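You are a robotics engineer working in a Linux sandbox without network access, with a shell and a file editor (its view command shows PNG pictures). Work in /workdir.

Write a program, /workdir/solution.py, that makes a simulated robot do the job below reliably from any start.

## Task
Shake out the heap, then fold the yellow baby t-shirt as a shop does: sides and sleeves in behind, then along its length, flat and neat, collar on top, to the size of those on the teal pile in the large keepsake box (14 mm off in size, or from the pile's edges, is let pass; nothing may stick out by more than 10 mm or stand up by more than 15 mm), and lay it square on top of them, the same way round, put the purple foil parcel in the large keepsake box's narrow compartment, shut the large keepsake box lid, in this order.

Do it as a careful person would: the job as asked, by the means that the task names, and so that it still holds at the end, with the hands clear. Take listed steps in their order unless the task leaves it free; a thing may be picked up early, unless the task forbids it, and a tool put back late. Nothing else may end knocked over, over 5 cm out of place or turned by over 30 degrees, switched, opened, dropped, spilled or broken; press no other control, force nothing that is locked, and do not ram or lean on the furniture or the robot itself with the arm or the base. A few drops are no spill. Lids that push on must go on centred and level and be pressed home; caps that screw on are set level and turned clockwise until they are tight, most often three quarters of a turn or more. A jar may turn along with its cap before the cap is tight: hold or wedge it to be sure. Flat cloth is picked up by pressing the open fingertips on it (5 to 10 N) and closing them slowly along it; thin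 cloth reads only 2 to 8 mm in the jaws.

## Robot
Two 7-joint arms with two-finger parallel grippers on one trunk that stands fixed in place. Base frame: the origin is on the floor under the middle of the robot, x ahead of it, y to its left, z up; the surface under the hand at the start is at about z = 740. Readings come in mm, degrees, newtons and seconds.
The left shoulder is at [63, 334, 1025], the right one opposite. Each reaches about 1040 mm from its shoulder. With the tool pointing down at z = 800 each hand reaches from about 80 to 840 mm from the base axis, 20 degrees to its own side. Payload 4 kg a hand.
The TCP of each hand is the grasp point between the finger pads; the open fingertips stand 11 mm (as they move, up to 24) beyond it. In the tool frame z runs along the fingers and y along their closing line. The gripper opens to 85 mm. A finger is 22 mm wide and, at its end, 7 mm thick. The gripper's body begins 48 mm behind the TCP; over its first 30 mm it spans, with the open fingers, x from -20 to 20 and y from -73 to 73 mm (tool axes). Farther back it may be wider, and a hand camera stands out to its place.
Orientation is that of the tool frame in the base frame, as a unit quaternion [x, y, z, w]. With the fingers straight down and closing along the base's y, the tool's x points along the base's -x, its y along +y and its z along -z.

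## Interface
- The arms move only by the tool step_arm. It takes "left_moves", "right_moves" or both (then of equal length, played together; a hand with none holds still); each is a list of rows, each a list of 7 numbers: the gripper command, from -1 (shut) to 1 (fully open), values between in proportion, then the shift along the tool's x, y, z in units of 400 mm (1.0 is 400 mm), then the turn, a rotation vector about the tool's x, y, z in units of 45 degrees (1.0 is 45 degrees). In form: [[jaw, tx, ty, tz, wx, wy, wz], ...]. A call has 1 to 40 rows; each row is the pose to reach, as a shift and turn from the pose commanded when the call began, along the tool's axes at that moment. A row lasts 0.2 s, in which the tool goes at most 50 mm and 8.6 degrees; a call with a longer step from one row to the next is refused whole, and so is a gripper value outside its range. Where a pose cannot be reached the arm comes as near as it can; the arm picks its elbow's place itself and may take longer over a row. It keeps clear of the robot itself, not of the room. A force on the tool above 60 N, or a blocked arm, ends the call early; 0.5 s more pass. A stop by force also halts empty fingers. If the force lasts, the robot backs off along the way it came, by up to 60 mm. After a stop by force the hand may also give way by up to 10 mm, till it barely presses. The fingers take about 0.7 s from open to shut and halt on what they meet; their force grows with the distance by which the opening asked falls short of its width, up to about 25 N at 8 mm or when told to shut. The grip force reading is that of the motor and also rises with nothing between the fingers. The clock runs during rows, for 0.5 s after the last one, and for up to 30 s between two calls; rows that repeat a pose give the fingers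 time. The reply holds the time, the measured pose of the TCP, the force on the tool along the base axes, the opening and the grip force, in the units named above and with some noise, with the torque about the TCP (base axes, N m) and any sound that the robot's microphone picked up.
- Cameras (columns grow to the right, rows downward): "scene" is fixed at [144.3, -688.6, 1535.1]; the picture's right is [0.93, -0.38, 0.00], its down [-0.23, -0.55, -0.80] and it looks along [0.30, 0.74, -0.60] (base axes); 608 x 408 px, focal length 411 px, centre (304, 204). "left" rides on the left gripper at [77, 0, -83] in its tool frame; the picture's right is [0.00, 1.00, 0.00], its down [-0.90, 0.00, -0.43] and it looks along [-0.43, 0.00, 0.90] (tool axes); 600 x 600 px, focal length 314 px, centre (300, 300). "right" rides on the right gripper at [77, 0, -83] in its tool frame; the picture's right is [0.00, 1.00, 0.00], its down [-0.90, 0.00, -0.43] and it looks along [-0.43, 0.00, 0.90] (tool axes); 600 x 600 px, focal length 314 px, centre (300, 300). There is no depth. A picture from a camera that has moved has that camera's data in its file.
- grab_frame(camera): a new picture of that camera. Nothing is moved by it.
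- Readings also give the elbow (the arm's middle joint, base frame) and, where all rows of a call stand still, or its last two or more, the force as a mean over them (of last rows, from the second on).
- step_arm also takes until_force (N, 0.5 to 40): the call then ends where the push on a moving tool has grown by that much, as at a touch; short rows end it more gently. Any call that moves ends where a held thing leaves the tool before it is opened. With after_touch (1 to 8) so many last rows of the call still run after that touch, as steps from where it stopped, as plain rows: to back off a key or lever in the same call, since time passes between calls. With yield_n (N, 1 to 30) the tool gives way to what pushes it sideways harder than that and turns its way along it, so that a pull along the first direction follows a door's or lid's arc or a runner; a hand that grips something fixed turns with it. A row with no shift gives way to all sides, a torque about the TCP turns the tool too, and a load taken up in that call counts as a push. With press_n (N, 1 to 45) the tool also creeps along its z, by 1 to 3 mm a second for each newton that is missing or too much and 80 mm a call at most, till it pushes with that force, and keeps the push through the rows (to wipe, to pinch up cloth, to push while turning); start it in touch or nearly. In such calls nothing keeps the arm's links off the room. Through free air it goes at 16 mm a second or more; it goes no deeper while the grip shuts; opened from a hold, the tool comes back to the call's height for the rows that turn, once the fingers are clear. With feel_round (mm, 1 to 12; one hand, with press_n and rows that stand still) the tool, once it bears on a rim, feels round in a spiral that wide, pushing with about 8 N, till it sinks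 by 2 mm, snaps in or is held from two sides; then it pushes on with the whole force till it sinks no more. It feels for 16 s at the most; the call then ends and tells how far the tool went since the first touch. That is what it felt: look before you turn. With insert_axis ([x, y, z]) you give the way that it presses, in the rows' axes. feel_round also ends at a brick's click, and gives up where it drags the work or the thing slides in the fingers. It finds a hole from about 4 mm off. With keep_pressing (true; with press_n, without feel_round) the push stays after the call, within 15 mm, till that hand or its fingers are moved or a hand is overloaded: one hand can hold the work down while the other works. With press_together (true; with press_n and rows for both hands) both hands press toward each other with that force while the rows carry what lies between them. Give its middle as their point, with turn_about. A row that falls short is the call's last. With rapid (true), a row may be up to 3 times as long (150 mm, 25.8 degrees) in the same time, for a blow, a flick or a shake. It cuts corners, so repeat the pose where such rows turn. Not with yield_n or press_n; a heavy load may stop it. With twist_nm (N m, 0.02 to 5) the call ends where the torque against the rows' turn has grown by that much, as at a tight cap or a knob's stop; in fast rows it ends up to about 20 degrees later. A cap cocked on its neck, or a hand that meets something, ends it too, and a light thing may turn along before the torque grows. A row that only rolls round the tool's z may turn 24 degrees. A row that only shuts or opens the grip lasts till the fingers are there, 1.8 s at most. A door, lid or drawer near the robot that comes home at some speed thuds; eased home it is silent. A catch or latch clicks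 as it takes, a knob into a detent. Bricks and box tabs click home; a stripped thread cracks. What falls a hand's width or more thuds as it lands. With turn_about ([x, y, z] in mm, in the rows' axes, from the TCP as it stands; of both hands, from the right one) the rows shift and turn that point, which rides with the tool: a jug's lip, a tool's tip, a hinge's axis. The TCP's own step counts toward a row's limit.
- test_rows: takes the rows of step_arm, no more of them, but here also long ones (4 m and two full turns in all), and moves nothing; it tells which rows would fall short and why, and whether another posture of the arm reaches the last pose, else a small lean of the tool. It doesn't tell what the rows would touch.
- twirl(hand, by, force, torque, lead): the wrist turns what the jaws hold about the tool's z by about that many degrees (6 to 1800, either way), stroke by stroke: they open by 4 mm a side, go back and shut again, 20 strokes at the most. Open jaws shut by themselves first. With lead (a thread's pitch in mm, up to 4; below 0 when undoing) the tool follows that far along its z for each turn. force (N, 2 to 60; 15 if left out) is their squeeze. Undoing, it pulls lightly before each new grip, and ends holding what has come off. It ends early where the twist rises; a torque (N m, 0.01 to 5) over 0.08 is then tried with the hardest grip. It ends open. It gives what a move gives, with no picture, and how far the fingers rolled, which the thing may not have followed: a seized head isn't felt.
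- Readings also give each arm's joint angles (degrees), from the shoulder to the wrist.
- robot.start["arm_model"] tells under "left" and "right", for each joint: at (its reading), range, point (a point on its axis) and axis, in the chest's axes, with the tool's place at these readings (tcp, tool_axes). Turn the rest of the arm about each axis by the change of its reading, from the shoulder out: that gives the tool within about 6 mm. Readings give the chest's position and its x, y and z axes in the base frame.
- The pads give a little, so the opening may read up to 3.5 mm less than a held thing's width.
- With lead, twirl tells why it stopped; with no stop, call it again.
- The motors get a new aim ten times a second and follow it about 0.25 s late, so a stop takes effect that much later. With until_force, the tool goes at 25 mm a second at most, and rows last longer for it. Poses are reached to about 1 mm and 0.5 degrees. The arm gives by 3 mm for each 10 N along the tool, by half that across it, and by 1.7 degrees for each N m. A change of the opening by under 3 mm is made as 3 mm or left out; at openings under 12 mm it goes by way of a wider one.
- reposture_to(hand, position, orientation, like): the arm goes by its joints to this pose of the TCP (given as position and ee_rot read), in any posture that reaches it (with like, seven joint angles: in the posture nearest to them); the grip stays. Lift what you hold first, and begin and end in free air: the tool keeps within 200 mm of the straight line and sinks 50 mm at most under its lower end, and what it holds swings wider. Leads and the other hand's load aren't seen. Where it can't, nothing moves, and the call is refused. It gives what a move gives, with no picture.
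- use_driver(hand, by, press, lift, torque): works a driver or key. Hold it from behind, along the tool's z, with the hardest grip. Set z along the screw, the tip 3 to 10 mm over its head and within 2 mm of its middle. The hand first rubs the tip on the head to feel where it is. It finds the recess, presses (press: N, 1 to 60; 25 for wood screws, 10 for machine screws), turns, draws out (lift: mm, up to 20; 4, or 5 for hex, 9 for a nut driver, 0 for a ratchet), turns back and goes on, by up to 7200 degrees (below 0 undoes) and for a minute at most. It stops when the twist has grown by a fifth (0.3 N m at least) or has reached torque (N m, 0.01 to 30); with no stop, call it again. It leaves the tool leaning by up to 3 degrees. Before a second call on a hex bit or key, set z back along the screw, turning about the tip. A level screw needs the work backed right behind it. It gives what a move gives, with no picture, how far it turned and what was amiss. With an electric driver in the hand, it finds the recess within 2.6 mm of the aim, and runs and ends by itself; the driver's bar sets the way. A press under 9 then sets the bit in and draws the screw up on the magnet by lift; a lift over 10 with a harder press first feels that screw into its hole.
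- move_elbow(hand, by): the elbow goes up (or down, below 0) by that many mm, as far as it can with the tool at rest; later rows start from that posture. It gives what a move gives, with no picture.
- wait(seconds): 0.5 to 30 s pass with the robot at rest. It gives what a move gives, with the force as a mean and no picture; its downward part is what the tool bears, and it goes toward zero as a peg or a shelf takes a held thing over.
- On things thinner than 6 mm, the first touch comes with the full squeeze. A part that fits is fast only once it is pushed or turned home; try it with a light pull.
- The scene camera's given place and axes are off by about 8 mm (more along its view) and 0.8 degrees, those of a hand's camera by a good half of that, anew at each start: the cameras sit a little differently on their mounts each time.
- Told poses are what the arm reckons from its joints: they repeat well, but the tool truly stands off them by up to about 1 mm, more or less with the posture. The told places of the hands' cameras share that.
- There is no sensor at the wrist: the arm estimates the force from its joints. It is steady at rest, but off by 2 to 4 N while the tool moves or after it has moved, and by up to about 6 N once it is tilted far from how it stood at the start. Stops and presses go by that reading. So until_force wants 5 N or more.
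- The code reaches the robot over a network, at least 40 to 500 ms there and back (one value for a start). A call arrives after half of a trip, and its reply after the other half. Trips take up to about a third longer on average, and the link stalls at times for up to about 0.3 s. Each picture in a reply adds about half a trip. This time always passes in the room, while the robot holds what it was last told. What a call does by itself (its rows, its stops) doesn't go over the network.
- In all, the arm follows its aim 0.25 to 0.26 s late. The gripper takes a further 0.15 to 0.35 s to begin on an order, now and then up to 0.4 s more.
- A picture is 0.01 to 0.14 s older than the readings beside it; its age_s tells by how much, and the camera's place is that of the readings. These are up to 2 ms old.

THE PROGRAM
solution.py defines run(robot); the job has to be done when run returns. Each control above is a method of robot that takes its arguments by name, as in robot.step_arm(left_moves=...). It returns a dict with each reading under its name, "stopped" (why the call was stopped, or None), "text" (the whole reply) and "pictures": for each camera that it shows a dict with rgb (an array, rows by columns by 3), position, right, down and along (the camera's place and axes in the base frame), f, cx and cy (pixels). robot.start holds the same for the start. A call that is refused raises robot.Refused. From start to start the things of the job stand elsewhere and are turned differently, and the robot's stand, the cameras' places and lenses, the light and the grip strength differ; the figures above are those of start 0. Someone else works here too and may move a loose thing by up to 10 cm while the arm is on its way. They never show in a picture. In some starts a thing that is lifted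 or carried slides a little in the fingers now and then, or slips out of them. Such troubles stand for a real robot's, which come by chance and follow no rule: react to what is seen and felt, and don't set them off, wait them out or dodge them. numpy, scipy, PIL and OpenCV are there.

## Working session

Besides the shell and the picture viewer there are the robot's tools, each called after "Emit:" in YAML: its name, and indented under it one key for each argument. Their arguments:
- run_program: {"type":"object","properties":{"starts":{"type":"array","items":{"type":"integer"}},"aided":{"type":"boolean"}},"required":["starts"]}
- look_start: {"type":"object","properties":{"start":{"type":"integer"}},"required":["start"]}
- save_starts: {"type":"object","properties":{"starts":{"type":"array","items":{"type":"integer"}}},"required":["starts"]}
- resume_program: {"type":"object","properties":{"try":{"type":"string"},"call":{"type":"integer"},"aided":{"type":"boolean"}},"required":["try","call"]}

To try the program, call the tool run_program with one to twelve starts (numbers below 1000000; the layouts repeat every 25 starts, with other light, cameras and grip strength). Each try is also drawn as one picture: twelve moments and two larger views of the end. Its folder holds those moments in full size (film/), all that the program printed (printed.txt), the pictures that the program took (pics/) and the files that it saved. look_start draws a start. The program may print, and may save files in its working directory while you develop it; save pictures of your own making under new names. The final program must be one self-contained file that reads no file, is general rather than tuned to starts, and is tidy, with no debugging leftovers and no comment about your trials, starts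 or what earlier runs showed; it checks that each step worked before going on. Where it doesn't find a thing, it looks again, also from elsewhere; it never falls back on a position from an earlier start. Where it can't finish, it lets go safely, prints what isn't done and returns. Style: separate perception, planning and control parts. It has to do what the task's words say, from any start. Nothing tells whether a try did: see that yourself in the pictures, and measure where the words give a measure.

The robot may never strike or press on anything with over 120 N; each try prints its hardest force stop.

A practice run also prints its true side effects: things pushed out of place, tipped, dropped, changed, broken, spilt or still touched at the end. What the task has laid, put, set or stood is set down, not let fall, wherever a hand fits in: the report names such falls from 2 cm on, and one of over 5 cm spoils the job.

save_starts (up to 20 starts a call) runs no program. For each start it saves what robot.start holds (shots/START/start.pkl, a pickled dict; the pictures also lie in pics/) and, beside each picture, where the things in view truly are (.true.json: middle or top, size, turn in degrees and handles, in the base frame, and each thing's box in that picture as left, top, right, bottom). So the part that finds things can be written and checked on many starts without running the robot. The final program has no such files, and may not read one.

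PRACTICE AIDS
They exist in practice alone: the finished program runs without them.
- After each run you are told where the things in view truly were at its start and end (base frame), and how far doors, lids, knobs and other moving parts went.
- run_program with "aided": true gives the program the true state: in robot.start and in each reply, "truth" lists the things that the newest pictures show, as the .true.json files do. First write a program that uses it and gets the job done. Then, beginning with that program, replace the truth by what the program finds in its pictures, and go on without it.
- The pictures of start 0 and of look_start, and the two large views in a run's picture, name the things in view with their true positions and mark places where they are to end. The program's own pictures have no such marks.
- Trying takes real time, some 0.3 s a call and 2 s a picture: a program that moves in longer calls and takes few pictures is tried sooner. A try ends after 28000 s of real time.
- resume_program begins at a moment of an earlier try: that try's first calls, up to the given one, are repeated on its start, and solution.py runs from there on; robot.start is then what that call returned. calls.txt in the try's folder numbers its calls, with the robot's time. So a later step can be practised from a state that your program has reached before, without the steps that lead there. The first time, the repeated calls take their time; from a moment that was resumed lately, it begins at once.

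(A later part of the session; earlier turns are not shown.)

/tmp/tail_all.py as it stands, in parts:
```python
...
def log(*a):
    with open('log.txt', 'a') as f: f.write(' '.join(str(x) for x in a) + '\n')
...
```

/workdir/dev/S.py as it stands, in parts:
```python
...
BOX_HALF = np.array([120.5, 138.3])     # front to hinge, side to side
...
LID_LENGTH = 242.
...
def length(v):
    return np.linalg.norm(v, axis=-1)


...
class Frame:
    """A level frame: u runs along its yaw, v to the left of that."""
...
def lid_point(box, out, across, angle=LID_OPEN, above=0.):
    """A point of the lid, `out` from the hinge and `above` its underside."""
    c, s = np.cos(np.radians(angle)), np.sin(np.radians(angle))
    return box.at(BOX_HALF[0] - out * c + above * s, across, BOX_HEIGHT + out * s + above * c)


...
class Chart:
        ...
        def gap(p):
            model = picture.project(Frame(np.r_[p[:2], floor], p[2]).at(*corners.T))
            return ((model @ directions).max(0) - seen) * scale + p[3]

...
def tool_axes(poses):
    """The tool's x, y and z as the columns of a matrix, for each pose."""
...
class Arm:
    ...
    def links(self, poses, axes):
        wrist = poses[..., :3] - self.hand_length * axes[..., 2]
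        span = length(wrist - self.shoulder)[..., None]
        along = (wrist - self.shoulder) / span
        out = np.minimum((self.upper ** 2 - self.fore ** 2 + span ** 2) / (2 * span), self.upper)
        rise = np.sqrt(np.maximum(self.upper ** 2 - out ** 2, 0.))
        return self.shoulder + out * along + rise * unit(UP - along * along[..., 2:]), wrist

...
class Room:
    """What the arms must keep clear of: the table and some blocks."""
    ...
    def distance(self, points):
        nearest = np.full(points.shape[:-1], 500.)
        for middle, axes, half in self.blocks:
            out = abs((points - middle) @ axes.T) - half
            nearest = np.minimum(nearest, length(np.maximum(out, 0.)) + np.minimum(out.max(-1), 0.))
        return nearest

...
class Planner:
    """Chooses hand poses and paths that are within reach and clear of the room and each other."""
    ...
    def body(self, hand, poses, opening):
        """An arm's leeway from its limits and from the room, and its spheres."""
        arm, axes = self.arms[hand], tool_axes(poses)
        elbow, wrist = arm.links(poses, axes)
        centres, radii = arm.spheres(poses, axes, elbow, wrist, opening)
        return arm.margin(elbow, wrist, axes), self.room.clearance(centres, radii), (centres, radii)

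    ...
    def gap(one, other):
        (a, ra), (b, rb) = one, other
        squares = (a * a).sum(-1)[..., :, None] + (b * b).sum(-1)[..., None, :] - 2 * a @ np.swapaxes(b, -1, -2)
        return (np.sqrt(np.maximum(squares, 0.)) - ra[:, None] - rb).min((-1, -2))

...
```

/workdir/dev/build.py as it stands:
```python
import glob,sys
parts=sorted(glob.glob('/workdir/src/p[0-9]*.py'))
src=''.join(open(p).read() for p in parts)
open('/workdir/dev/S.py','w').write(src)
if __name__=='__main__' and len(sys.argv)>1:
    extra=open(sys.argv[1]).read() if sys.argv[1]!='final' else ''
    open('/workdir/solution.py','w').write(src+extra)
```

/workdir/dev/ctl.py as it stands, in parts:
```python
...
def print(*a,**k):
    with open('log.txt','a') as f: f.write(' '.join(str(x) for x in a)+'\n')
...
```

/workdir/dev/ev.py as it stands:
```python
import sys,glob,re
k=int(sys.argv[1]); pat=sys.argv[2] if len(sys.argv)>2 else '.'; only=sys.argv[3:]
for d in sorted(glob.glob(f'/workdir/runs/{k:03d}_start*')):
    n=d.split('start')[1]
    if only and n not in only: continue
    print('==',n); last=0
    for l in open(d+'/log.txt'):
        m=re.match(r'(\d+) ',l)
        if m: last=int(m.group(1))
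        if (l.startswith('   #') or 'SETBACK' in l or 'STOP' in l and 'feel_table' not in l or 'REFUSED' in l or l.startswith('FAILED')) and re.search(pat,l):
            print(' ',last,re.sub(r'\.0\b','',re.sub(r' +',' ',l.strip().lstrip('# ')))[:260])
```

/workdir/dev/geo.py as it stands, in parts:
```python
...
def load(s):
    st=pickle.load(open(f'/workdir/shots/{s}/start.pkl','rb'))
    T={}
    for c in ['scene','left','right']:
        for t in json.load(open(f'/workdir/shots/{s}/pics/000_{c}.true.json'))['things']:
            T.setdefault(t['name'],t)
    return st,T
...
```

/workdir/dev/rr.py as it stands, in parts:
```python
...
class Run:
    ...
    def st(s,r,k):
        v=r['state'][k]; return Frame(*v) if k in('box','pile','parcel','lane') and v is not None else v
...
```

View /workdir/view/a.png

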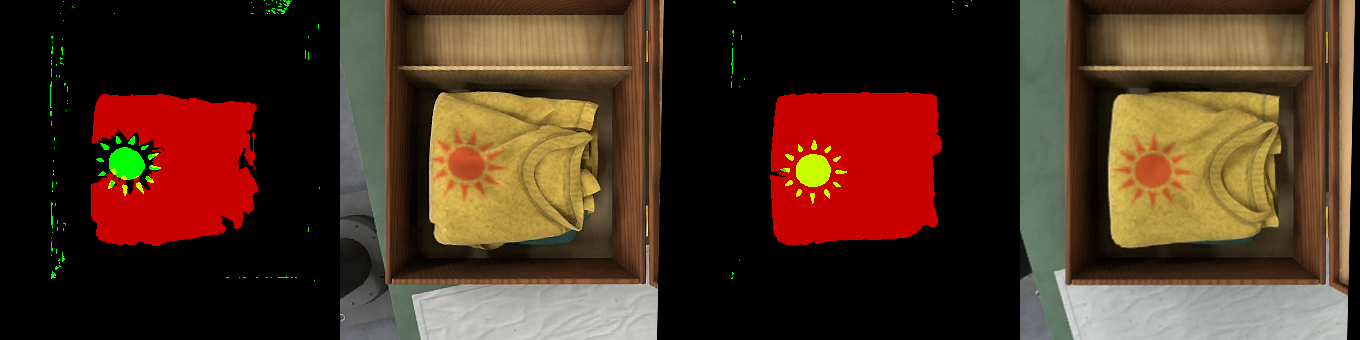

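```bash
cd /workdir/dev; python3 ev.py 36 'T stack|held_shirt|plan_last_fold|neaten_strip' | cut -c1-330
```

```text
== 4400
  108 neaten_strip [[68, 72, 75, 77, 76, 75, 72, 71, 72, 70, 69], [71, 73, 75, 73, 77, 77, 75, 72, 70, 69, 64]]
  110 plan_last_fold ({'left': 330.7, 'right': 333}, 'half', 50, 'strip', [392.5, 355.6, 740], -0.2, {'left': [[89.8, 0, 0.1], [89.8, 0, 0.3], [89.8, 20, 0.2], [86.3, 0.1, 1.8]], 'right': [[-126.9, 24.2, 32.2], [-98.5, 4.2, 27.9], [-98.5, 23.7, 25], [-96.4, 1.4, 13.
  124 held_shirt_frame (([1, -0], 6.3), 'held', [37, 0, 17])
  128 held_shirt_frame (([-1.1, -1.7], 2.3), 'held', [36, -3.4, 17])
  143 T stack corners [[-74, -80, 5], [83, -69, 7], [82, 64, 4], [-75, 72, 10]] own [[74, 11, 10], [77, -20, 10], [-6, 31, 25], [-27, -37, 10]] neck [80, -3, 14] top 35 teal [[4, -1], [9, -5]]
  151 T stack corners [[-75, -79, 3], [83, -69, 7], [82, 64, 4], [-78, 69, 0]] own [[74, 10, 10], [77, -20, 10], [-8, 32, 23], [-27, -37, 10]] neck [79, -1, 14] top 29 teal [[4, -1], [9, -5]]
== 4403
  115 neaten_strip [[70, 74, 77, 78, 80, 79, 74, 66, 65, 61, 59], [67, 75, 79, 75, 77, 76, 71, 69, 65, 61, 58]]
  117 plan_last_fold ({'left': 330, 'right': 327.3}, 'half', 48, 'strip', [354.9, 230.1, 740], 10.2, {'left': [[101.6, -0.6, 3.2], [102.7, -1.4, 6], [102.7, 15.3, 9.8], [64, 1, 2.1]], 'right': [[-97.7, 5, 37.2], [-82.9, -1.7, 13.9], [-82.9, 18.1, 16.3], [-116.3, 2.3
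  131 held_shirt_frame (([-5.5, -1.7], 2), 'held', [37, 0, 17])
  135 held_shirt_frame (([-4, -1.6], 0.6), 'held', [41.7, 0.2, 17])
  151 T stack corners [[-80, -80, 6], [85, -52, 5], [86, 55, 1], [-73, 78, 12]] own [[78, 39, 15], [59, -2, 9], [-52, 5, 11], [-30, -35, 18]] neck [69, 10, 14] top 37 teal [[0, -1], [6, -5]]
  159 T stack corners [[-80, -80, 5], [85, -52, 5], [86, 55, 1], [-72, 77, 11]] own [[78, 38, 14], [59, -3, 9], [-52, 6, 11], [-30, -36, 14]] neck [70, 9, 14] top 33 teal [[0, -1], [6, -5]]
  167 T stack corners [[-80, -80, 5], [85, -52, 5], [86, 55, 1], [-73, 78, 8]] own [[78, 38, 14], [59, -3, 9], [-52, 6, 11], [-29, -36, 14]] neck [70, 9, 14] top 31 teal [[0, -1], [6, -5]]
== 4405
  99 neaten_strip [[64, 68, 70, 74, 75, 75, 75, 74, 70, 65, 62], [61, 66, 71, 73, 74, 75, 75, 74, 70, 68, 67]]
  101 plan_last_fold ({'left': 331.3, 'right': 328.7}, 'half', 49, 'strip', [347.6, 196.9, 739.3], 4.6, {'left': [[93.6, -0.4, 5.9], [93, 0.1, -1.9], [93, 13.2, -1.2], [109, 1.7, -11.4]], 'right': [[-123.7, 8.7, 13], [-84.7, -0.3, 2.8], [-84.7, 14.8, 4.2], [-63.3, 0
  116 held_shirt_frame (([-8.2, -2.7], 3.7), 'held', [37, -0, 17])
  120 held_shirt_frame (([-4, -3.5], 1.1), 'held', [44, -0.1, 17])
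  136 T stack corners [[-79, 69, 14], [-81, -81, 8], [78, -81, 4], [80, 53, 5]] own [[76, 4, 12], [79, -32, 12], [-28, 44, 17], [-19, -47, 10]] neck [78, 11, 15] top 34 teal [[2, -1], [7, 1]]
  144 T stack corners [[-79, 69, 12], [-81, -81, 7], [78, -81, 5], [80, 53, 4]] own [[76, 4, 12], [79, -32, 12], [-28, 44, 16], [-20, -48, 11]] neck [78, 12, 16] top 31 teal [[2, -1], [7, 1]]
== 4407
  102 neaten_strip [[54, 61, 67, 69, 72, 69, 70, 72, 61, 54, 55], [52, 60, 67, 69, 74, 74, 69, 67, 66, 61, 58]]
  104 plan_last_fold ({'left': 328, 'right': 328.3}, 'half', 46, 'strip', [472.1, 198.5, 739.7], 1.2, {'left': [[63.8, 8.3, 16.8], [88, 0.1, 3.3], [88, 18, 2.7], [99.7, -2.3, 1.9]], 'right': [[-136.9, 23.6, 22.1], [-97.4, 2.5, 19.4], [-97.4, 22.2, 16.9], [-80.1, -1.
  118 held_shirt_frame (([0.1, -0.9], 5.7), 'held', [37, 0, 17])
  122 held_shirt_frame (([-2.1, -4.9], 2.9), 'held', [36.8, -2.3, 17])
  126 held_shirt_frame (([-1.5, -0.9], 1.8), 'held', [38.7, 0.2, 17])
  140 T stack corners [[-75, 66, 16], [-69, -81, 8], [90, -67, 12], [80, 48, 2]] own [[87, 12, 15], [80, -22, 11], [-36, 26, 20], [-41, -40, 10]] neck [68, 12, 21] top 38 teal [[2, -1], [8, 3]]
== 4408
  101 neaten_strip [[67, 72, 74, 74, 70, 70, 68, 67, 65, 61, 55], [63, 67, 72, 75, 75, 73, 69, 65, 65, 60, 55]]
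  103 plan_last_fold ({'left': 329.3, 'right': 329.3}, 'half', 46, 'strip', [299.2, -89.3, 739.8], 9.2, {'left': [[-82.1, 2.5, -18.1], [-82.3, 1.7, -12.9], [-82.3, 17.3, -10.8], [-78, 9.9, -20.4]], 'right': [[-77.5, -3.7, 16.7], [-73.9, -5.4, 18.7], [-73.9, 8.1, 22.
  116 held_shirt_frame (([-14.2, 0.7], 7.5), 'held', [37, 0, 17])
  121 held_shirt_frame (([-2.1, -2], 2.4), 'held', [48.6, -6, 17])
  135 T stack corners [[-81, 61, 15], [-65, -88, 16], [90, -62, 15], [89, 46, 4]] own [[78, -4, 15], [80, -8, 14], [-30, 25, 16], [-26, -51, 9]] neck [73, 2, 18] top 34 teal [[1, -2], [8, 3]]
  143 T stack corners [[-83, 60, 11], [-73, -81, 4], [90, -62, 16], [88, 46, 3]] own [[78, -5, 15], [80, -9, 14], [-30, 25, 16], [-26, -51, 9]] neck [72, 2, 18] top 30 teal [[2, -2], [8, 3]]
== 4409
  101 neaten_strip [[62, 67, 70, 72, 76, 76, 76, 74, 69, 66, 61], [60, 64, 71, 74, 75, 75, 74, 73, 71, 67, 65]]
  103 plan_last_fold ({'left': 332.7, 'right': 331}, 'half', 50, 'strip', [459.7, 206.1, 740.1], -3.3, {'left': [[64.2, 9.4, 19.4], [84.5, 0.3, 3.2], [84.5, 17.7, 1.5], [82.2, 0.6, 2.4]], 'right': [[-118.7, 15.5, 28.3], [-97.8, 2.2, 15.8], [-97.8, 22, 13.1], [-98.1,
  117 held_shirt_frame (([-14.5, -3.4], 1.5), 'held', [37, 0, 17])
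  121 held_shirt_frame (([-5, 1.3], 2), 'held', [49.1, 1.8, 17])
  125 held_shirt_frame (([1, -1.7], 0.2), 'held', [53.3, -0.9, 17])
  140 T stack corners [[-74, -78, 13], [88, -69, 1], [76, 63, 12], [-70, 74, 8]] own [[85, -2, 15], [74, -12, 14], [-31, 25, 13], [-15, -43, 9]] neck [79, -1, 23] top 35 teal [[-1, -6], [4, -11]]
  148 T stack corners [[-74, -76, 11], [88, -70, 1], [73, 65, 12], [-70, 73, 8]] own [[85, -2, 14], [74, -14, 14], [-30, 24, 13], [-14, -43, 9]] neck [79, 0, 17] top 31 teal [[-1, -6], [4, -11]]
== 4412
  108 neaten_strip [[69, 72, 75, 76, 75, 75, 72, 70, 68, 68, 67], [61, 67, 72, 76, 78, 74, 75, 70, 67, 63, 59]]
  110 plan_last_fold ({'left': 328.3, 'right': 325.7}, 'half', 50, 'strip', [458.6, 243.6, 739.9], -0, {'left': [[72.4, 4.3, 13.5], [88.1, 0, 1.3], [88.1, 17.1, 0.7], [99.2, 1.9, -1.3]], 'right': [[-118.8, 19.4, 35.3], [-97.8, 3.2, 23.5], [-97.8, 22.5, 20.8], [-82.8
  124 held_shirt_frame (([-10.8, -1.6], -4.6), 'held', [37, -0, 17])
  128 held_shirt_frame (([-2.5, 0.7], -0.2), 'held', [46, 4.5, 17])
  142 T stack corners [[-77, 86, 11], [-72, -79, 2], [81, -61, 13], [72, 73, 12]] own [[74, 14, 13], [68, -8, 10], [-38, 37, 18], [-36, -39, 10]] neck [73, 10, 18] top 36 teal [[3, 0], [9, 5]]
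  151 T stack corners [[-78, 86, 11], [-72, -78, 1], [81, -60, 13], [72, 73, 12]] own [[74, 14, 13], [68, -8, 10], [-38, 37, 18], [-36, -39, 10]] neck [73, 10, 18] top 34 teal [[3, 0], [9, 5]]
  159 T stack corners [[-78, 86, 11], [-76, -75, 9], [81, -60, 13], [72, 73, 12]] own [[74, 14, 13], [68, -8, 10], [-38, 37, 18], [-36, -39, 10]] neck [73, 10, 18] top 33 teal [[3, 0], [9, 5]]
== 4414
  109 neaten_strip [[69, 74, 74, 73, 70, 70, 71, 72, 72, 68, 64], [57, 65, 72, 75, 75, 74, 74, 70, 69, 67, 64]]
  111 plan_last_fold ({'left': 339, 'right': 327}, 'half', 50, 'strip', [241.1, -33.5, 739.9], 14.2, {'left': [[-71.6, 5.3, -15.9], [-73.4, 4.8, -16], [-73.4, 11.5, -14], [-75.2, 1.7, -13.5]], 'right': [[-77.1, -3.1, 13.7], [-76.3, -2.9, 12.1], [-76.3, 8.5, 14.9], [
  126 held_shirt_frame (([-20.4, 1], 6), 'held', [37, -0, 17])
  131 held_shirt_frame (([-9.5, -2.3], 0.5), 'held', [48.7, -5.2, 17])
  136 held_shirt_frame (([-2, 0.3], -1.2), 'held', [56.8, -3.7, 17])
  154 T stack corners [[-71, 74, 22], [-73, -70, 5], [84, -65, 5], [94, 56, 14]] own [[88, 6, 17], [73, -9, 14], [-12, 26, 17], [-37, -19, 14]] neck [83, 11, 16] top 39 teal [[2, -1], [9, 4]]
  164 T stack corners [[-72, 76, 19], [-74, -68, 5], [84, -63, 4], [93, 57, 14]] own [[88, 7, 16], [73, -8, 13], [-11, 27, 15], [-36, -17, 14]] neck [83, 14, 16] top 36 teal [[2, -1], [9, 4]]
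  174 T stack corners [[-72, 77, 19], [-74, -66, 5], [84, -62, 4], [93, 58, 14]] own [[88, 9, 16], [73, -6, 13], [-11, 29, 16], [-37, -16, 14]] neck [82, 17, 16] top 35 teal [[2, -1], [9, 4]]
== 4416
== 4419
  122 neaten_strip [[63, 68, 71, 74, 76, 77, 75, 73, 72, 67, 63], [60, 70, 73, 74, 73, 73, 74, 74, 74, 70, 67]]
  124 plan_last_fold ({'left': 334.7, 'right': 335}, 'half', 50, 'strip', [356.3, 318.5, 739.8], 2.1, {'left': [[92.3, -0.1, 1.8], [92, 0, -0.8], [92, 13.7, -0.3], [103.7, -0.2, -7.6]], 'right': [[-125, 18.6, 26.5], [-94.3, 1.6, 20.9], [-94.3, 21.5, 19.4], [-75.6, -
  139 held_shirt_frame (([-8.5, 1.5], -0), 'held', [37, 0, 17])
  143 held_shirt_frame (([-4, 0.2], 0.5), 'held', [44.2, -1.2, 17])
  157 T stack corners [[-71, 72, 27], [-75, -70, 8], [91, -71, 14], [88, 57, 12]] own [[75, -4, 8], [89, -35, 14], [-37, 35, 21], [-35, -25, 9]] neck [74, -1, 12] top 34 teal [[2, 1], [9, 6]]
  165 T stack corners [[-73, 69, 18], [-76, -70, 8], [91, -71, 14], [89, 58, 11]] own [[75, -4, 8], [89, -35, 14], [-36, 34, 18], [-35, -25, 9]] neck [74, -1, 12] top 33 teal [[2, 1], [9, 6]]
== 4423
  108 neaten_strip [[56, 67, 73, 76, 76, 75, 71, 69, 66, 60, 57], [69, 72, 74, 73, 75, 75, 73, 69, 64, 60, 55]]
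  110 plan_last_fold ({'left': 332.7, 'right': 330.3}, 'half', 46, 'strip', [418.8, 184.5, 740], -5.9, {'left': [[80.3, 1, 5.6], [83, -0.1, -0.7], [83, 19.8, -3.1], [106.9, -2.7, -4.9]], 'right': [[-136.3, 11.7, 11.1], [-95, 0.6, 6.5], [-95, 14.9, 5.2], [-67.8, -1.3
== 4424
  107 neaten_strip [[59, 62, 66, 70, 73, 74, 75, 71, 70, 67, 61], [52, 59, 65, 71, 75, 76, 74, 71, 70, 68, 64]]
  109 plan_last_fold ({'left': 331.3, 'right': 331.7}, 'half', 50, 'strip', [301.8, 277.3, 740.2], -3.5, {'left': [[86.3, -0.1, -0.8], [86, -0.2, -2.2], [86, 4.8, -2.6], [94.1, -2, -2.2]], 'right': [[-96.9, 2.1, 17], [-95.2, 0.5, 6.1], [-95.2, 22.5, 4.1], [-85.4, -1
  124 held_shirt_frame (([-7.7, 0.7], 4), 'held', [37, -0, 17])
  128 held_shirt_frame (([-2.6, 0.5], 2.1), 'held', [43.4, -3.2, 17])
  142 T stack corners [[-83, 66, 7], [-70, -77, 11], [87, -61, 12], [81, 60, 8]] own [[71, 6, 10], [77, -10, 18], [-44, 46, 21], [-32, -62, 10]] neck [67, 19, 17] top 44 teal [[4, -1], [10, 1]]
  152 T stack corners [[-83, 66, 7], [-64, -83, 16], [88, -61, 11], [81, 60, 6]] own [[71, 6, 10], [77, -10, 17], [-45, 47, 17], [-32, -63, 9]] neck [68, 19, 15] top 33 teal [[4, -1], [10, 1]]
  160 T stack corners [[-83, 66, 7], [-65, -82, 15], [88, -61, 11], [81, 60, 6]] own [[71, 6, 10], [77, -10, 17], [-45, 46, 17], [-31, -63, 9]] neck [68, 18, 15] top 32 teal [[4, -1], [10, 1]]
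```

```bash
cd /workdir/dev; grep -n -A14 'plan_last_fold' /workdir/runs/036_start4423/log.txt | cut -c1-420; cat ed.py
```

```text
148:   # plan_last_fold ({'left': 332.7, 'right': 330.3}, 'half', 46.0, 'strip', [418.8, 184.5, 740.0], -5.9, {'left': [[80.3, 1.0, 5.6], [83.0, -0.1, -0.7], [83.0, 19.8, -3.1], [106.9, -2.7, -4.9]], 'right': [[-136.3, 11.7, 11.1], [-95.0, 0.6, 6.5], [-95.0, 14.9, 5.2], [-67.8, -1.3, 3.1]]})
149-111 [295|1444] take_cloth<fold_onto_pile<stack_shirt step 24 l[756.6 200.6 802.7  81.    1.    6.8] F[ 5.1  1.6 -6.7] w39.3 el25 q[ 18  71  22  24 -14  86 -90] g0.0 r[ 744.8  111.5  821.8 -135.8   13.3   12.4] F[-9.3 -4.5 18.2] w39.6 el32 q[  36   72   28   23  -32   70 -160] g0.4 
150-   # fold_onto_pile raised a move ended early: out of reach
151-SETBACK Setback('a move ended early: out of reach') ['stack_shirt', 'new', 'fold_onto_pile', 'take_cloth', 'travel', 'play']
152-112 [296|1447] put_down_cloth<_put<stack_shirt wait 0 l[753.1 200.5 793.2  81.    0.2   6.8] F[ 2.  -0.4 -8.2] w39.3 el26 q[ 18  72  22  24 -14  86 -90] g0.1 r[ 743.9  110.6  811.9 -136.1   12.9   12.4] F[-3.4 -1.5 10.2] w39.6 el32 q[  36   72   28   23  -33   70 -160] g0.1 
153-   # let_go Setback('a move ended early: out of reach') ['_lg', 'put_down_cloth', '_put']
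154-113 [298|1448] let_go<_lg<put_down_cloth wait 0 l[753.  200.5 793.   81.    0.1   6.7] F[ 2.4 -0.3 -8.5] w39.3 el26 q[ 18  72  22  24 -14  86 -90] g0.0 r[ 743.8  110.6  811.8 -136.1   12.9   12.4] F[-3.7 -1.9 10.1] w39.6 el32 q[  36   72   28   23  -33   70 -160] g0.1 
155-114 [300|1450] let_go<_lg<put_down_cloth step 5 l[753.3 190.9 858.   80.2   1.1   5.8] F[-2.2 -2.5  1.9] w39.3 el19 q[ 17  69  22  18 -14  94 -90] g0.1 r[ 729.6   92.6  857.8 -136.2   11.6   11.1] F[-0.7  0.   1. ] w39.6 el34 q[  36   67   28   26  -31   74 -160] g0.2 
156-   # stack_shirt raised the shirt could not be folded
157-FAILED stack_shirt Traceback (most recent call last):
158-  File "solution.py", line 2091, in run
159-    try: getattr(job, step)()
160-         ~~~~~~~~~~~~~~~~~~^^
161-  File "solution.py", line 2107, in new
162-    try: r = old(*a, **k)
class Ed:
    def __init__(s,k):
        import glob; s.f=glob.glob(f'/workdir/src/p{k}_*.py')[0]; s.t=open(s.f).read()
    def rep(s,a,b):
        assert s.t.count(a)==1,(s.t.count(a),a[:70]); s.t=s.t.replace(a,b); return s
    def fn(s,name,new):
        """replace a def/class (any indent) by new text"""
        import re
        m=re.search(r'^( *)(def|class) '+name+r'\b',s.t,re.M); ind=m[1]
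        e=re.search(r'\n\n+(?= {0,%d}\S)'%len(ind),s.t[m.start():]); end=m.start()+e.start() if e else len(s.t)-1
        new=new.strip('\n')
        if not new: s.t=s.t[:m.start()]+s.t[m.start()+e.end():] if e else s.t[:m.start()].rstrip()+'\n'
        else: s.t=s.t[:m.start()]+new+s.t[end:]
        return s
    def save(s): open(s.f,'w').write(s.t)
```

```bash
cd /workdir/dev; cat > t91.py <<'EOF'
from rr import *
import pickle,glob
R=Run(4423,'036'); r=R.rec[-1]
box=R.st(r,'box'); print(box, R.st(r,'lane'), R.st(r,'parcel'))
start=pickle.load(open(sorted(glob.glob('/workdir/shots/*/start.pkl'))[0],'rb'))
for f in glob.glob('/workdir/shots/*/start.pkl'):
    if int(f.split('/')[-2])%25==23: start=pickle.load(open(f,'rb')); print(f)
P=Planner(start,Room(740.,box,R.st(r,'parcel'),hollow=True))
L=np.array([753.1,200.5,793.2,81.,0.2,6.8]); Rr=np.array([743.9,110.6,811.9,-136.1,12.9,12.4])
bl=P.body('left',L,39.); br=P.body('right',Rr,39.)
print(bl[:2],br[:2],P.gap(bl[2],br[2]))
c,rad=br[2]; print(np.c_[c,rad,P.room.distance(c)-rad])
a,ra=bl[2]; d=length(a[:,None]-c[None])-ra[:,None]-rad; 
for k in np.argsort(d.ravel())[:6]: i,j=np.unravel_index(k,d.shape); print(i,j,a[i],c[j],d[i,j])
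print([lid_point(box,LID_LENGTH,s*BOX_HALF[1]) for s in (1,-1)])
EOF
python3 t91.py; sed -n 140,149p /workdir/runs/036_start4423/log.txt | cut -c1-330; ls /workdir/runs/036_start4423 /workdir/runs/036_start4423/film; cat /workdir/runs/036_start4423/printed.txt | tail -20
```

```text
Frame(origin=array([ 597.7, -198.4,  740. ]), yaw=np.float64(21.668776421240487)) Frame(origin=array([346. , 200.1, 740. ]), yaw=-8.0) Frame(origin=array([585. , 419.2, 740. ]), yaw=np.float64(122.38198491728471))
/workdir/shots/23/start.pkl
(np.float64(10.308739413088006), np.float64(102.28537023750732)) (np.float64(11.316073005025032), np.float64(6.195502399372767)) 20.613696723024844
[[ 726.1  123.3  824.3    9.   117. ]
 [ 755.9   92.3  824.3    9.    93.1]
 [ 718.9  121.9  843.3   11.   111.8]
 [ 754.3   85.2  843.3   11.    81.2]
 [ 707.6  123.5  865.2   16.   108. ]
 [ 755.4   73.8  865.2   16.    63. ]
 [ 699.7  117.6  895.6   22.    96.6]
 [ 749.2   66.1  895.6   22.    43.6]
 [ 646.2   49.9  991.    24.    52.9]
 [ 679.5   15.3  991.    24.     6.2]
 [ 667.4   37.   890.1   26.    28.8]
 [ 716.2   84.   930.9   42.    39. ]
 [ 705.1   73.3  978.4   46.    28.6]
 [ 693.4   62.1 1028.9   46.    22.4]
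 [ 681.9   51.  1078.4   46.    17. ]
 [ 670.    39.6 1129.3   47.    36.2]
 [ 616.7    7.1 1136.9   47.    66.1]
 [ 563.5  -25.4 1144.5   47.   115.9]
 [ 483.5  -74.2 1155.9   47.   202. ]
 [ 403.6 -122.9 1167.3   47.   292.5]
 [ 234.6 -226.1 1096.1   47.   307.5]]
12 11 [752.5 179.8 967. ] [716.2  84.  930.9] 20.613696723025242
11 11 [752.7 185.7 917.3] [716.2  84.  930.9] 24.893644683141005
11 6 [752.7 185.7 917.3] [699.7 117.6 895.6] 24.991905178175955
12 12 [752.5 179.8 967. ] [705.1  73.3 978.4] 25.06176010033772
13 12 [ 752.3  173.5 1019.6] [705.1  73.3 978.4] 26.118908433393017
13 13 [ 752.3  173.5 1019.6] [ 693.4   62.1 1028.9] 34.40175338793124
[array([ 705.4,   -6.8, 1060.7]), array([ 807.5, -263.9, 1060.7])]
107 [283|1423] send<inspect<shirt_outline step 3 l[ 566.1  169.1 1127.6   -7.8    0.1    0.1] F[-1.5 -1.2 -0.3] w85.1 el21 q[ 24  33  16  43  -9 105  -5] g0.1 r[ 399.8 -230.2 1159.8  -20.     8.    -0. ] F[-0.4 -1.   1.5] w85.1 el4 q[ 22   0   4  82   2  91 -38] g0.0 
108 [283|1425] inspect<shirt_outline<neaten_strip PIC left
   # pile_moved False
   # pile_moved False
   # neaten_strip [[56.0, 67.0, 73.0, 76.0, 76.0, 75.0, 71.0, 69.0, 66.0, 60.0, 57.0], [69.0, 72.0, 74.0, 73.0, 75.0, 75.0, 73.0, 69.0, 64.0, 60.0, 55.0]]
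109 [286|1427] send<inspect<box_view step 5 l[ 398.9  229.7 1159.3   20.2    8.3   -0.2] F[-0.4 -2.4  1.3] w85.1 el3 q[ 36  -1  16  83   3  90 -39] g0.1 r[ 528.5 -210.1 1107.4   22.1    7.7   -0.1] F[-0.9 -1.   0.6] w85.1 el3 q[19 17  5 70  0 85  8] g0.1 
110 [286|1429] inspect<box_view<measure_box PIC right
   # measure_box done
   # plan_last_fold ({'left': 332.7, 'right': 330.3}, 'half', 46.0, 'strip', [418.8, 184.5, 740.0], -5.9, {'left': [[80.3, 1.0, 5.6], [83.0, -0.1, -0.7], [83.0, 19.8, -3.1], [106.9, -2.7, -4.9]], 'right': [[-136.3, 11.7, 11.1], [-95.0, 0.6, 6.5], [-95.0, 14.9, 5.2], [-67.8, -1.3, 3.1]]})
111 [295|1444] take_cloth<fold_onto_pile<stack_shirt step 24 l[756.6 200.6 802.7  81.    1.    6.8] F[ 5.1  1.6 -6.7] w39.3 el25 q[ 18  71  22  24 -14  86 -90] g0.0 r[ 744.8  111.5  821.8 -135.8   13.3   12.4] F[-9.3 -4.5 18.2] w39.6 el32 q[  36   72   28   23  -32   70 -160] g0.4 
/workdir/runs/036_start4423:
calls.txt
film
film.png
log.txt
pics
printed.txt
rec.pkl
solution.py

/workdir/runs/036_start4423/film:
00_0s.png
01_23s.png
02_42s.png
03_56s.png
04_84s.png
05_103s.png
06_130s.png
07_158s.png
08_194s.png
09_219s.png
10_258s.png
11_304s.png
FAILED stack_shirt Setback('the shirt could not be folded')
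```

```bash
cd /workdir/dev; python3 -c "
import cv2
a=cv2.imread('/workdir/runs/036_start4423/film/11_304s.png'); print(a.shape)
cv2.imwrite('/workdir/view/a.png',cv2.resize(a,None,fx=1400/a.shape[1],fy=1400/a.shape[1],interpolation=cv2.INTER_CUBIC))"; grep -h 'take_cloth<fold_onto_pile' /workdir/runs/036_start44{00,03,07,09,12,19}/log.txt | cut -c1-300
```

```text
(400, 640, 3)
111 [294|1376] take_cloth<fold_onto_pile<stack_shirt step 19 l[723.  404.5 799.7  89.8   0.2   0.1] F[-0.6 -1.4  1.4] w39.1 el61 q[  3  62  29  48 -26  74 -72] g0.0 r[ 726.6  303.8  800.4 -126.8   24.3   32.2] F[-1.7 -0.3 -3.1] w39.1 el7 q[  42   74    6   32  -22   36 -156] g0.1 
112 [303|1466] take_cloth<fold_onto_pile<stack_shirt step 13 l[724.2 404.2 745.3  89.9   0.2  -0.1] F[-0.9 -0.6  2.3] w3.0 el62 q[  3  66  27  50 -27  68 -71] g21.8 r[ 726.4  304.4  752.6 -126.8   23.9   32.1] F[-1.5  0.5 -0.6] w4.2 el6 q[  42   78    6   31  -23   33 -154] g4.4 
118 [325|1480] take_cloth<fold_onto_pile<stack_shirt step 13 l[671.7 335.2 800.8 101.4  -0.5   3. ] F[-2.1 -0.4  1.5] w38.9 el87 q[ 16  56  33  65 -26  67 -86] g0.0 r[684.  241.  799.5 -97.4   5.   37. ] F[-0.8 -2.   0.6] w39.6 el12 q[  34   72    9   34  -46   56 -110] g0.0 
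119 [327|1482] take_cloth<fold_onto_pile<stack_shirt move 0 l[671.3 335.3 801.6 101.4  -0.5   3. ] F[-2.2 -1.  -0.3] w38.9 el53 q[ 11  54  21  65 -15  64 -93] g0.0 
120 [337|1569] take_cloth<fold_onto_pile<stack_shirt step 13 l[671.7 335.4 745.3 101.1  -0.5   3.2] F[-1.6 -2.   0.5] w3.1 el54 q[ 10  58  20  67 -16  58 -92] g38.1 r[683.7 240.5 749.7 -97.4   4.9  37.2] F[-1.2 -0.1  1.9] w4.0 el10 q[  34   76    8   35  -46   52 -107] g9.6 
105 [272|1296] take_cloth<fold_onto_pile<stack_shirt step 24 l[799.4 251.9 801.4  64.1   8.4  17.2] F[-1.2 -1.1  2.5] w39.3 el43 q[ 20  73  35  25 -15  80 -73] g0.1 r[ 801.5  160.1  799.3 -137.    23.5   22. ] F[-0.9 -1.2  0.6] w38.9 el37 q[  37   75   28   27  -41   51 -155] g0.0 
106 [282|1374] take_cloth<fold_onto_pile<stack_shirt step 13 l[799.5 251.3 747.1  64.    8.3  16.7] F[-1.1  0.6  1.3] w4.0 el48 q[ 21  76  34  28 -16  74 -73] g14.2 r[ 800.8  158.9  749.4 -137.    23.5   22.1] F[2.6 1.  0.5] w3.6 el39 q[  37   78   27   30  -42   46 -153] g12.5 
104 [296|1447] take_cloth<fold_onto_pile<stack_shirt step 17 l[794.7 238.3 800.2  64.3   9.6  19.9] F[-1.7  0.5 -1.6] w39.6 el45 q[ 23  73  34  28 -11  78 -76] g0.1 r[ 787.3  136.8  799.5 -118.6   15.5   28.5] F[-0.8  0.3 -0.2] w39.3 el13 q[  27   74    8   27  -32   55 -133] g0.0 
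105 [305|1534] take_cloth<fold_onto_pile<stack_shirt step 13 l[794.9 237.3 749.1  64.5   9.5  19.6] F[-1.9 -0.6 -1.2] w3.6 el49 q[ 24  76  34  31 -12  72 -77] g43.8 r[ 788.9  139.9  755.6 -118.4   15.6   28.9] F[-0.8  1.6  5.4] w2.0 el11 q[  27   77    7   28  -32   51 -130] g43.3 
111 [268|1311] take_cloth<fold_onto_pile<stack_shirt step 20 l[787.5 292.9 800.9  72.4   4.1  13.4] F[0.6 0.6 0.1] w38.8 el24 q[ 13  72  21  24  -6  82 -78] g0.1 r[ 782.2  193.6  797.9 -118.5   18.9   35. ] F[-0.5  0.1  2.3] w39.1 el33 q[  34   74   23   33  -57   48 -123] g0.1 
112 [278|1403] take_cloth<fold_onto_pile<stack_shirt step 13 l[787.1 293.6 747.1  72.4   4.3  13.5] F[-0.4  0.2  1.6] w4.4 el28 q[ 14  74  20  29  -6  75 -79] g26.6 r[ 782.6  194.   750.1 -118.6   19.1   35.2] F[-1.8  1.1  2. ] w4.8 el30 q[  33   78   20   34  -58   44 -119] g4.3 
125 [335|1641] take_cloth<fold_onto_pile<stack_shirt step 23 l[688.4 380.3 800.2  92.3  -0.3   1.7] F[-2.5  1.1 -1.4] w39.4 el85 q[ 10  58  34  60 -28  69 -72] g0.0 r[ 690.9  281.1  798.9 -124.9   18.4   26.5] F[-2.2 -0.9 -0.5] w39.4 el56 q[  50   73   36   33  -52   51 -148] g0.1 
126 [336|1642] take_cloth<fold_onto_pile<stack_shirt move 0 l[688.8 380.3 800.6  92.3  -0.3   1.7] F[-1.2  1.2 -0.9] w39.4 el43 q[  4  56  18  60 -14  66 -80] g0.0 
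127 [345|1725] take_cloth<fold_onto_pile<stack_shirt step 13 l[688.8 379.7 745.1  92.3  -0.3   1.5] F[-2.9 -0.2  1. ] w3.9 el44 q[  4  60  17  62 -15  60 -79] g10.4 r[ 691.6  281.4  748.8 -124.9   18.5   26.6] F[-1.   1.1 -1. ] w5.5 el55 q[  49   77   34   34  -52   46 -146] g7.8 
```

View /workdir/view/a.png

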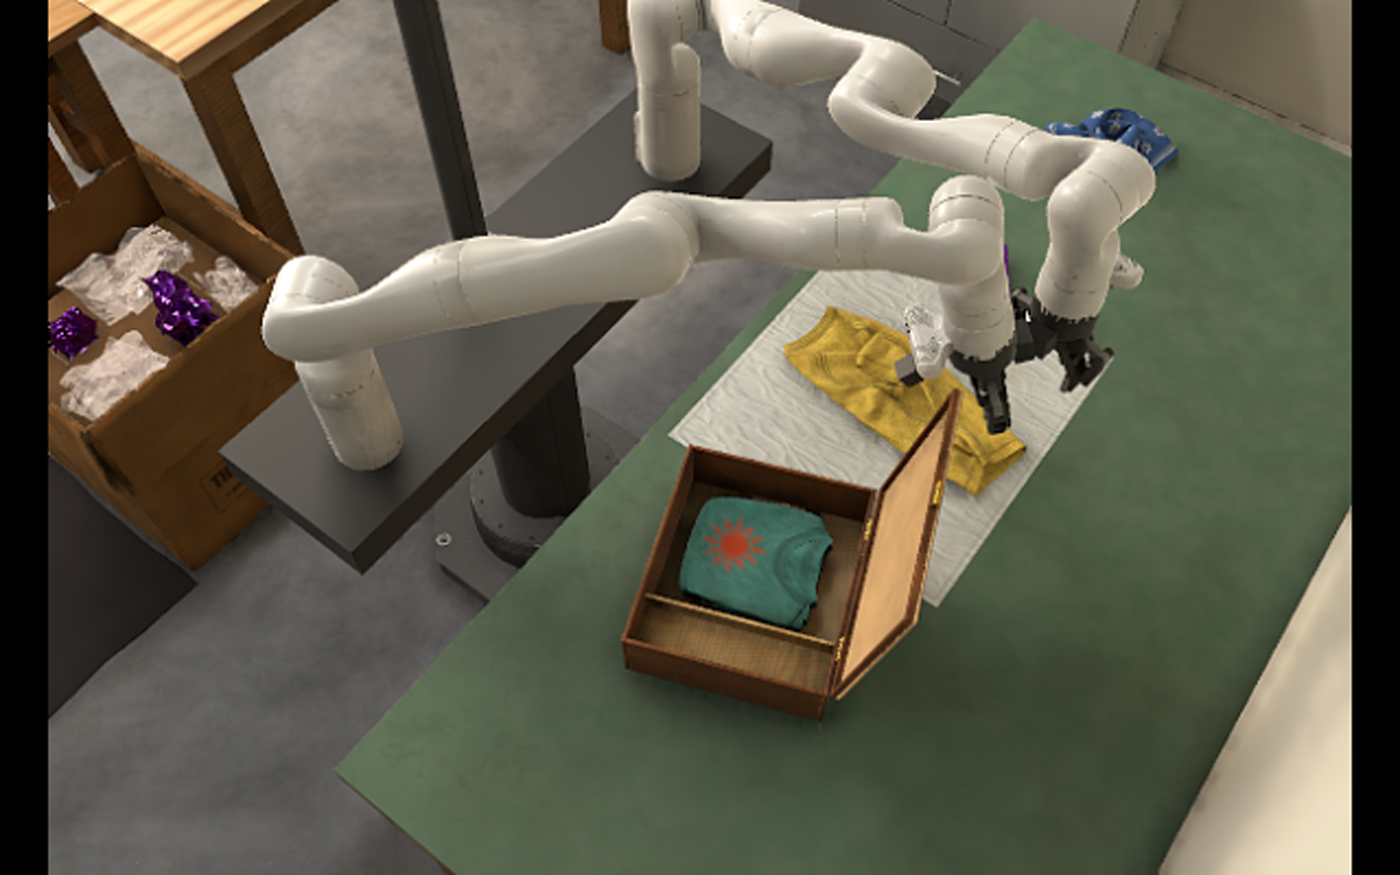

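```bash
cd /workdir/dev; cat > t92.py <<'EOF'
from rr import *
import pickle,glob,re
ST={}
for f in glob.glob('/workdir/shots/*/start.pkl'):
    ST.setdefault(int(f.split('/')[-2])%25,f)
rows=[]
pat=re.compile(r'([lr])\[([^\]]*)\] F\[([^\]]*)\] w([\d.-]+) el(\d+) q\[([^\]]*)\]')
for d in sorted(glob.glob('/workdir/runs/03[0-6]_start*')):
    n=int(d.split('start')[1])
    try: rec=pickle.load(open(d+'/rec.pkl','rb'))
    except Exception: continue
    start=pickle.load(open(ST[n%25],'rb'))
    for line in open(d+'/log.txt'):
        m=pat.findall(line)
        if len(m)<2 or 'step' not in line: continue
        c=int(line.split()[0]); rs=[r for r in rec if r['n']<c and r['state']['box'] is not None]
        if not rs: continue
        box=Frame(*rs[-1]['state']['box'])
        P=Planner(start,Room(740.,box,None,hollow=True))
        p={x[0]:np.array(x[1].split(),float) for x in m}; F={x[0]:np.array(x[2].split(),float) for x in m}; w={x[0]:float(x[3]) for x in m}
        bl=P.body('left',p['l'],w['l']); br=P.body('right',p['r'],w['r'])
        wl=P.arms['left'].links(p['l'],tool_axes(p['l'])); wr=P.arms['right'].links(p['r'],tool_axes(p['r']))
        fl=wl[1]+np.linspace(0,.6,20)[:,None]*(wl[0]-wl[1]); fr=wr[1]+np.linspace(0,.6,20)[:,None]*(wr[0]-wr[1])
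        wd=length(fl[:,None]-fr[None]).min()
        rows.append((P.gap(bl[2],br[2]),br[1],wd,d[-13:],c,line.split()[2][:34],F['l'],F['r'],min(p['l'][2],p['r'][2])))
rows=[r for r in rows if r[-1]>770]
for key in (0,1,2):
    print('by',key)
    for r in sorted(rows,key=lambda r:r[key])[:16]: print('gap %.0f clear %.0f wrists %.0f'%r[:3],*r[3:])
EOF
python3 t92.py
```

```text
by 0
gap 13 clear 110 wrists 145 035_start4309 114 take_cloth<take_edge<lay_by_edge [1.1 1.1 1. ] [-0.5 -1.  -0.7] 800.4
gap 18 clear 21 wrists 169 034_start4208 209 shake_and_lay<lay_by_edge<lay_by_h [2.6 0.5 1.8] [ 1.  -0.3 -1.8] 806.9
gap 18 clear 19 wrists 159 034_start4208 55 shake_and_lay<lay_by_edge<lay_by_h [2.7 1.9 0.7] [ 0.  -0.1 -1.2] 806.7
gap 18 clear 42 wrists 290 035_start4316 123 carry_cloth<fold_onto_pile<stack_s [-4.  -0.5  3.7] [-2.2  0.9  5.9] 799.8
gap 18 clear 123 wrists 384 035_start4316 185 let_go<put_down_cloth<_put [-1.5 -1.8  0.2] [-1.3 -1.   1.9] 876.5
gap 18 clear 19 wrists 163 034_start4208 189 shake_and_lay<lay_by_edge<lay_by_h [2.1 1.4 1.3] [-0.4 -0.2 -3.1] 807.1
gap 19 clear 25 wrists 276 035_start4305 123 carry_cloth<fold_onto_pile<stack_s [-0.3  0.7  4.9] [-1.7 -0.1  3.4] 802.0
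gap 19 clear 25 wrists 271 034_start4214 115 carry_cloth<fold_onto_pile<stack_s [-1.8 -1.3  4.9] [-1.4  1.6  1.5] 801.5
gap 19 clear 49 wrists 274 034_start4200 125 fold_onto_pile<stack_shirt [ 0.6 -1.  -0.5] [0.7 1.6 0.2] 891.4
gap 19 clear 52 wrists 270 035_start4305 126 fold_onto_pile<stack_shirt [1.5 0.6 0.4] [-0.9 -0.4 -0.5] 892.1
gap 19 clear 53 wrists 291 035_start4316 126 fold_onto_pile<stack_shirt [-3.3 -0.7  1.6] [-0.6 -1.7  0.2] 890.4
gap 19 clear 29 wrists 289 035_start4305 113 take_cloth<fold_onto_pile<stack_sh [0.8 1.1 1.8] [ 0.6 -0.7 -1. ] 799.7
gap 20 clear 21 wrists 138 036_start4407 105 take_cloth<fold_onto_pile<stack_sh [-1.2 -1.1  2.5] [-0.9 -1.2  0.6] 799.3
gap 20 clear 34 wrists 276 034_start4200 122 carry_cloth<fold_onto_pile<stack_s [ 0.8 -1.1  2.4] [2.  1.3 0.9] 801.1
gap 20 clear 225 wrists 420 035_start4323 210 carry_cloth<shake_and_lay<lay_by_e [ 1.3 -0.8  2.4] [ 0.1 -0.3  0.1] 1149.3
gap 20 clear 52 wrists 253 034_start4214 118 fold_onto_pile<stack_shirt [-1.1  1.4  1.4] [-0.8  1.9 -2.6] 892.1
by 1
gap 207 clear -3 wrists 504 034_start4205 181 take_cloth<take_end<spread_shirt [ 0.5 -0.1  0.1] [-0.2  0.2 -0.4] 799.8
gap 126 clear 2 wrists 290 036_start4423 44 shake_and_lay<lay_by_ends<spread_s [-2.  -2.3  0.9] [ 0.2  1.2 -3.9] 809.9
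gap 25 clear 5 wrists 139 034_start4223 105 take_cloth<fold_onto_pile<stack_sh [ 1.3  2.  -0.9] [0.1 0.  0.1] 797.9
gap 20 clear 7 wrists 137 036_start4423 111 take_cloth<fold_onto_pile<stack_sh [ 5.1  1.6 -6.7] [-9.3 -4.5 18.2] 802.7
gap 29 clear 8 wrists 145 036_start4405 102 take_cloth<fold_onto_pile<stack_sh [0.7 0.  0.4] [1.8 0.3 0.1] 799.0
gap 35 clear 9 wrists 146 036_start4423 114 let_go<_lg<put_down_cloth [-2.2 -2.5  1.9] [-0.7  0.   1. ] 857.8
gap 34 clear 10 wrists 145 036_start4423 115 step [-0.8 -1.5  1.3] [-1.2  0.2  1.2] 856.4
gap 126 clear 11 wrists 306 034_start4223 44 shake_and_lay<lay_by_ends<spread_s [ 0.6  0.1 -0.4] [ 0.7  0.8 -0.2] 810.8
gap 436 clear 11 wrists 646 034_start4212 214 take_cloth<take_end<spread_shirt [1.  0.8 0.3] [ 0.3  1.3 -2.1] 799.6
gap 57 clear 12 wrists 156 035_start4314 179 take_cloth<take_edge<lay_by_edge [-0.5 -0.2  1. ] [ 0.2 -0.3 -0.1] 800.5
gap 31 clear 14 wrists 146 036_start4423 116 step [ 0.  -1.7  0. ] [-1.2 -1.2  0.9] 899.3
gap 244 clear 14 wrists 503 034_start4205 277 take_cloth<take_end<spread_shirt [0.9 0.  0.2] [-1.2  0.   0.6] 797.0
gap 25 clear 14 wrists 147 034_start4207 104 take_cloth<fold_onto_pile<stack_sh [-0.8  0.3 -2.1] [ 0.9  0.4 -1. ] 799.6
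gap 76 clear 15 wrists 288 035_start4300 104 take_cloth<fold_onto_pile<stack_sh [-0.3  0.1  1.6] [ 2.   1.1 -0.6] 799.2
gap 165 clear 16 wrists 351 034_start4216 189 shake_and_lay<lay_by_edge<lay_by_h [ 1.4 -0.3 -0.4] [ 0.3 -0.1 -0.7] 802.9
gap 25 clear 16 wrists 215 034_start4223 55 shake_and_lay<lay_by_edge<lay_by_h [-0.3  1.2 -0.8] [-0.9  0.5  0. ] 805.0
by 2
gap 26 clear 69 wrists 120 035_start4302 220 take_cloth<take_edge<lay_by_edge [ 1.1 -0.4  0.3] [-0.7  0.2  0.9] 800.4
gap 21 clear 52 wrists 125 034_start4224 142 fold_onto_pile<stack_shirt [-2.6 -0.8  0.9] [-0.5  0.4  0.2] 891.4
gap 21 clear 193 wrists 125 033_start4106 13 carry_cloth [-0.9  0.9 -1.1] [-1.2  0.6 -1. ] 1009.9
gap 21 clear 59 wrists 125 036_start4424 122 carry_cloth<lay_squarely<fold_onto [-1.6 -0.7 -1.1] [-0.1  1.   1.2] 839.3
gap 21 clear 55 wrists 125 033_start4106 17 step [-1.   2.3 -1.7] [ 0.6  0.5 -0.7] 891.3
gap 21 clear 61 wrists 126 036_start4409 115 carry_cloth<lay_squarely<fold_onto [-1.1 -1.4 -2.4] [-0.7  1.7  0.4] 839.4
gap 21 clear 142 wrists 126 032_start4106 9 carry_cloth [-0.4  0.6 -1.4] [0.2 0.6 0.8] 834.3
gap 22 clear 40 wrists 126 036_start4409 126 carry_cloth<lay_squarely<fold_onto [-0.9 -2.1  0. ] [-2.1  0.4  2.8] 802.2
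gap 22 clear 127 wrists 126 035_start4311 116 carry_cloth<gather_shoulders<_gs [ 0.8 -3.1 -1.7] [-0.9  2.4  0.2] 833.9
gap 21 clear 30 wrists 126 035_start4300 143 take_cloth<take_edge<take_shirt_ba [-0.3  0.3  1.6] [ 0.9 -0.8 -0.1] 858.2
gap 22 clear 40 wrists 126 034_start4202 120 carry_cloth<fold_onto_pile<stack_s [-1.   1.1  2.9] [ 3.1 -1.8  0.9] 802.3
gap 22 clear 58 wrists 126 032_start4106 17 step [-0.7  2.5 -0.6] [ 0.9  0.  -1.2] 890.8
gap 22 clear 51 wrists 126 034_start4218 124 fold_onto_pile<stack_shirt [ 2.7  0.4 -1.3] [-0.8 -1.1 -1.2] 892.7
gap 21 clear 54 wrists 126 035_start4315 123 fold_onto_pile<stack_shirt [-1.3  0.   0.5] [ 2.4  2.  -2.5] 893.2
gap 21 clear 39 wrists 126 032_start4106 14 carry_cloth [ 0.2  2.2 -0.5] [-1.6  0.7 -0.8] 799.0
gap 21 clear 40 wrists 126 035_start4315 120 carry_cloth<fold_onto_pile<stack_s [-2.3 -0.2  4.3] [1.3 1.3 1.3] 802.9
```

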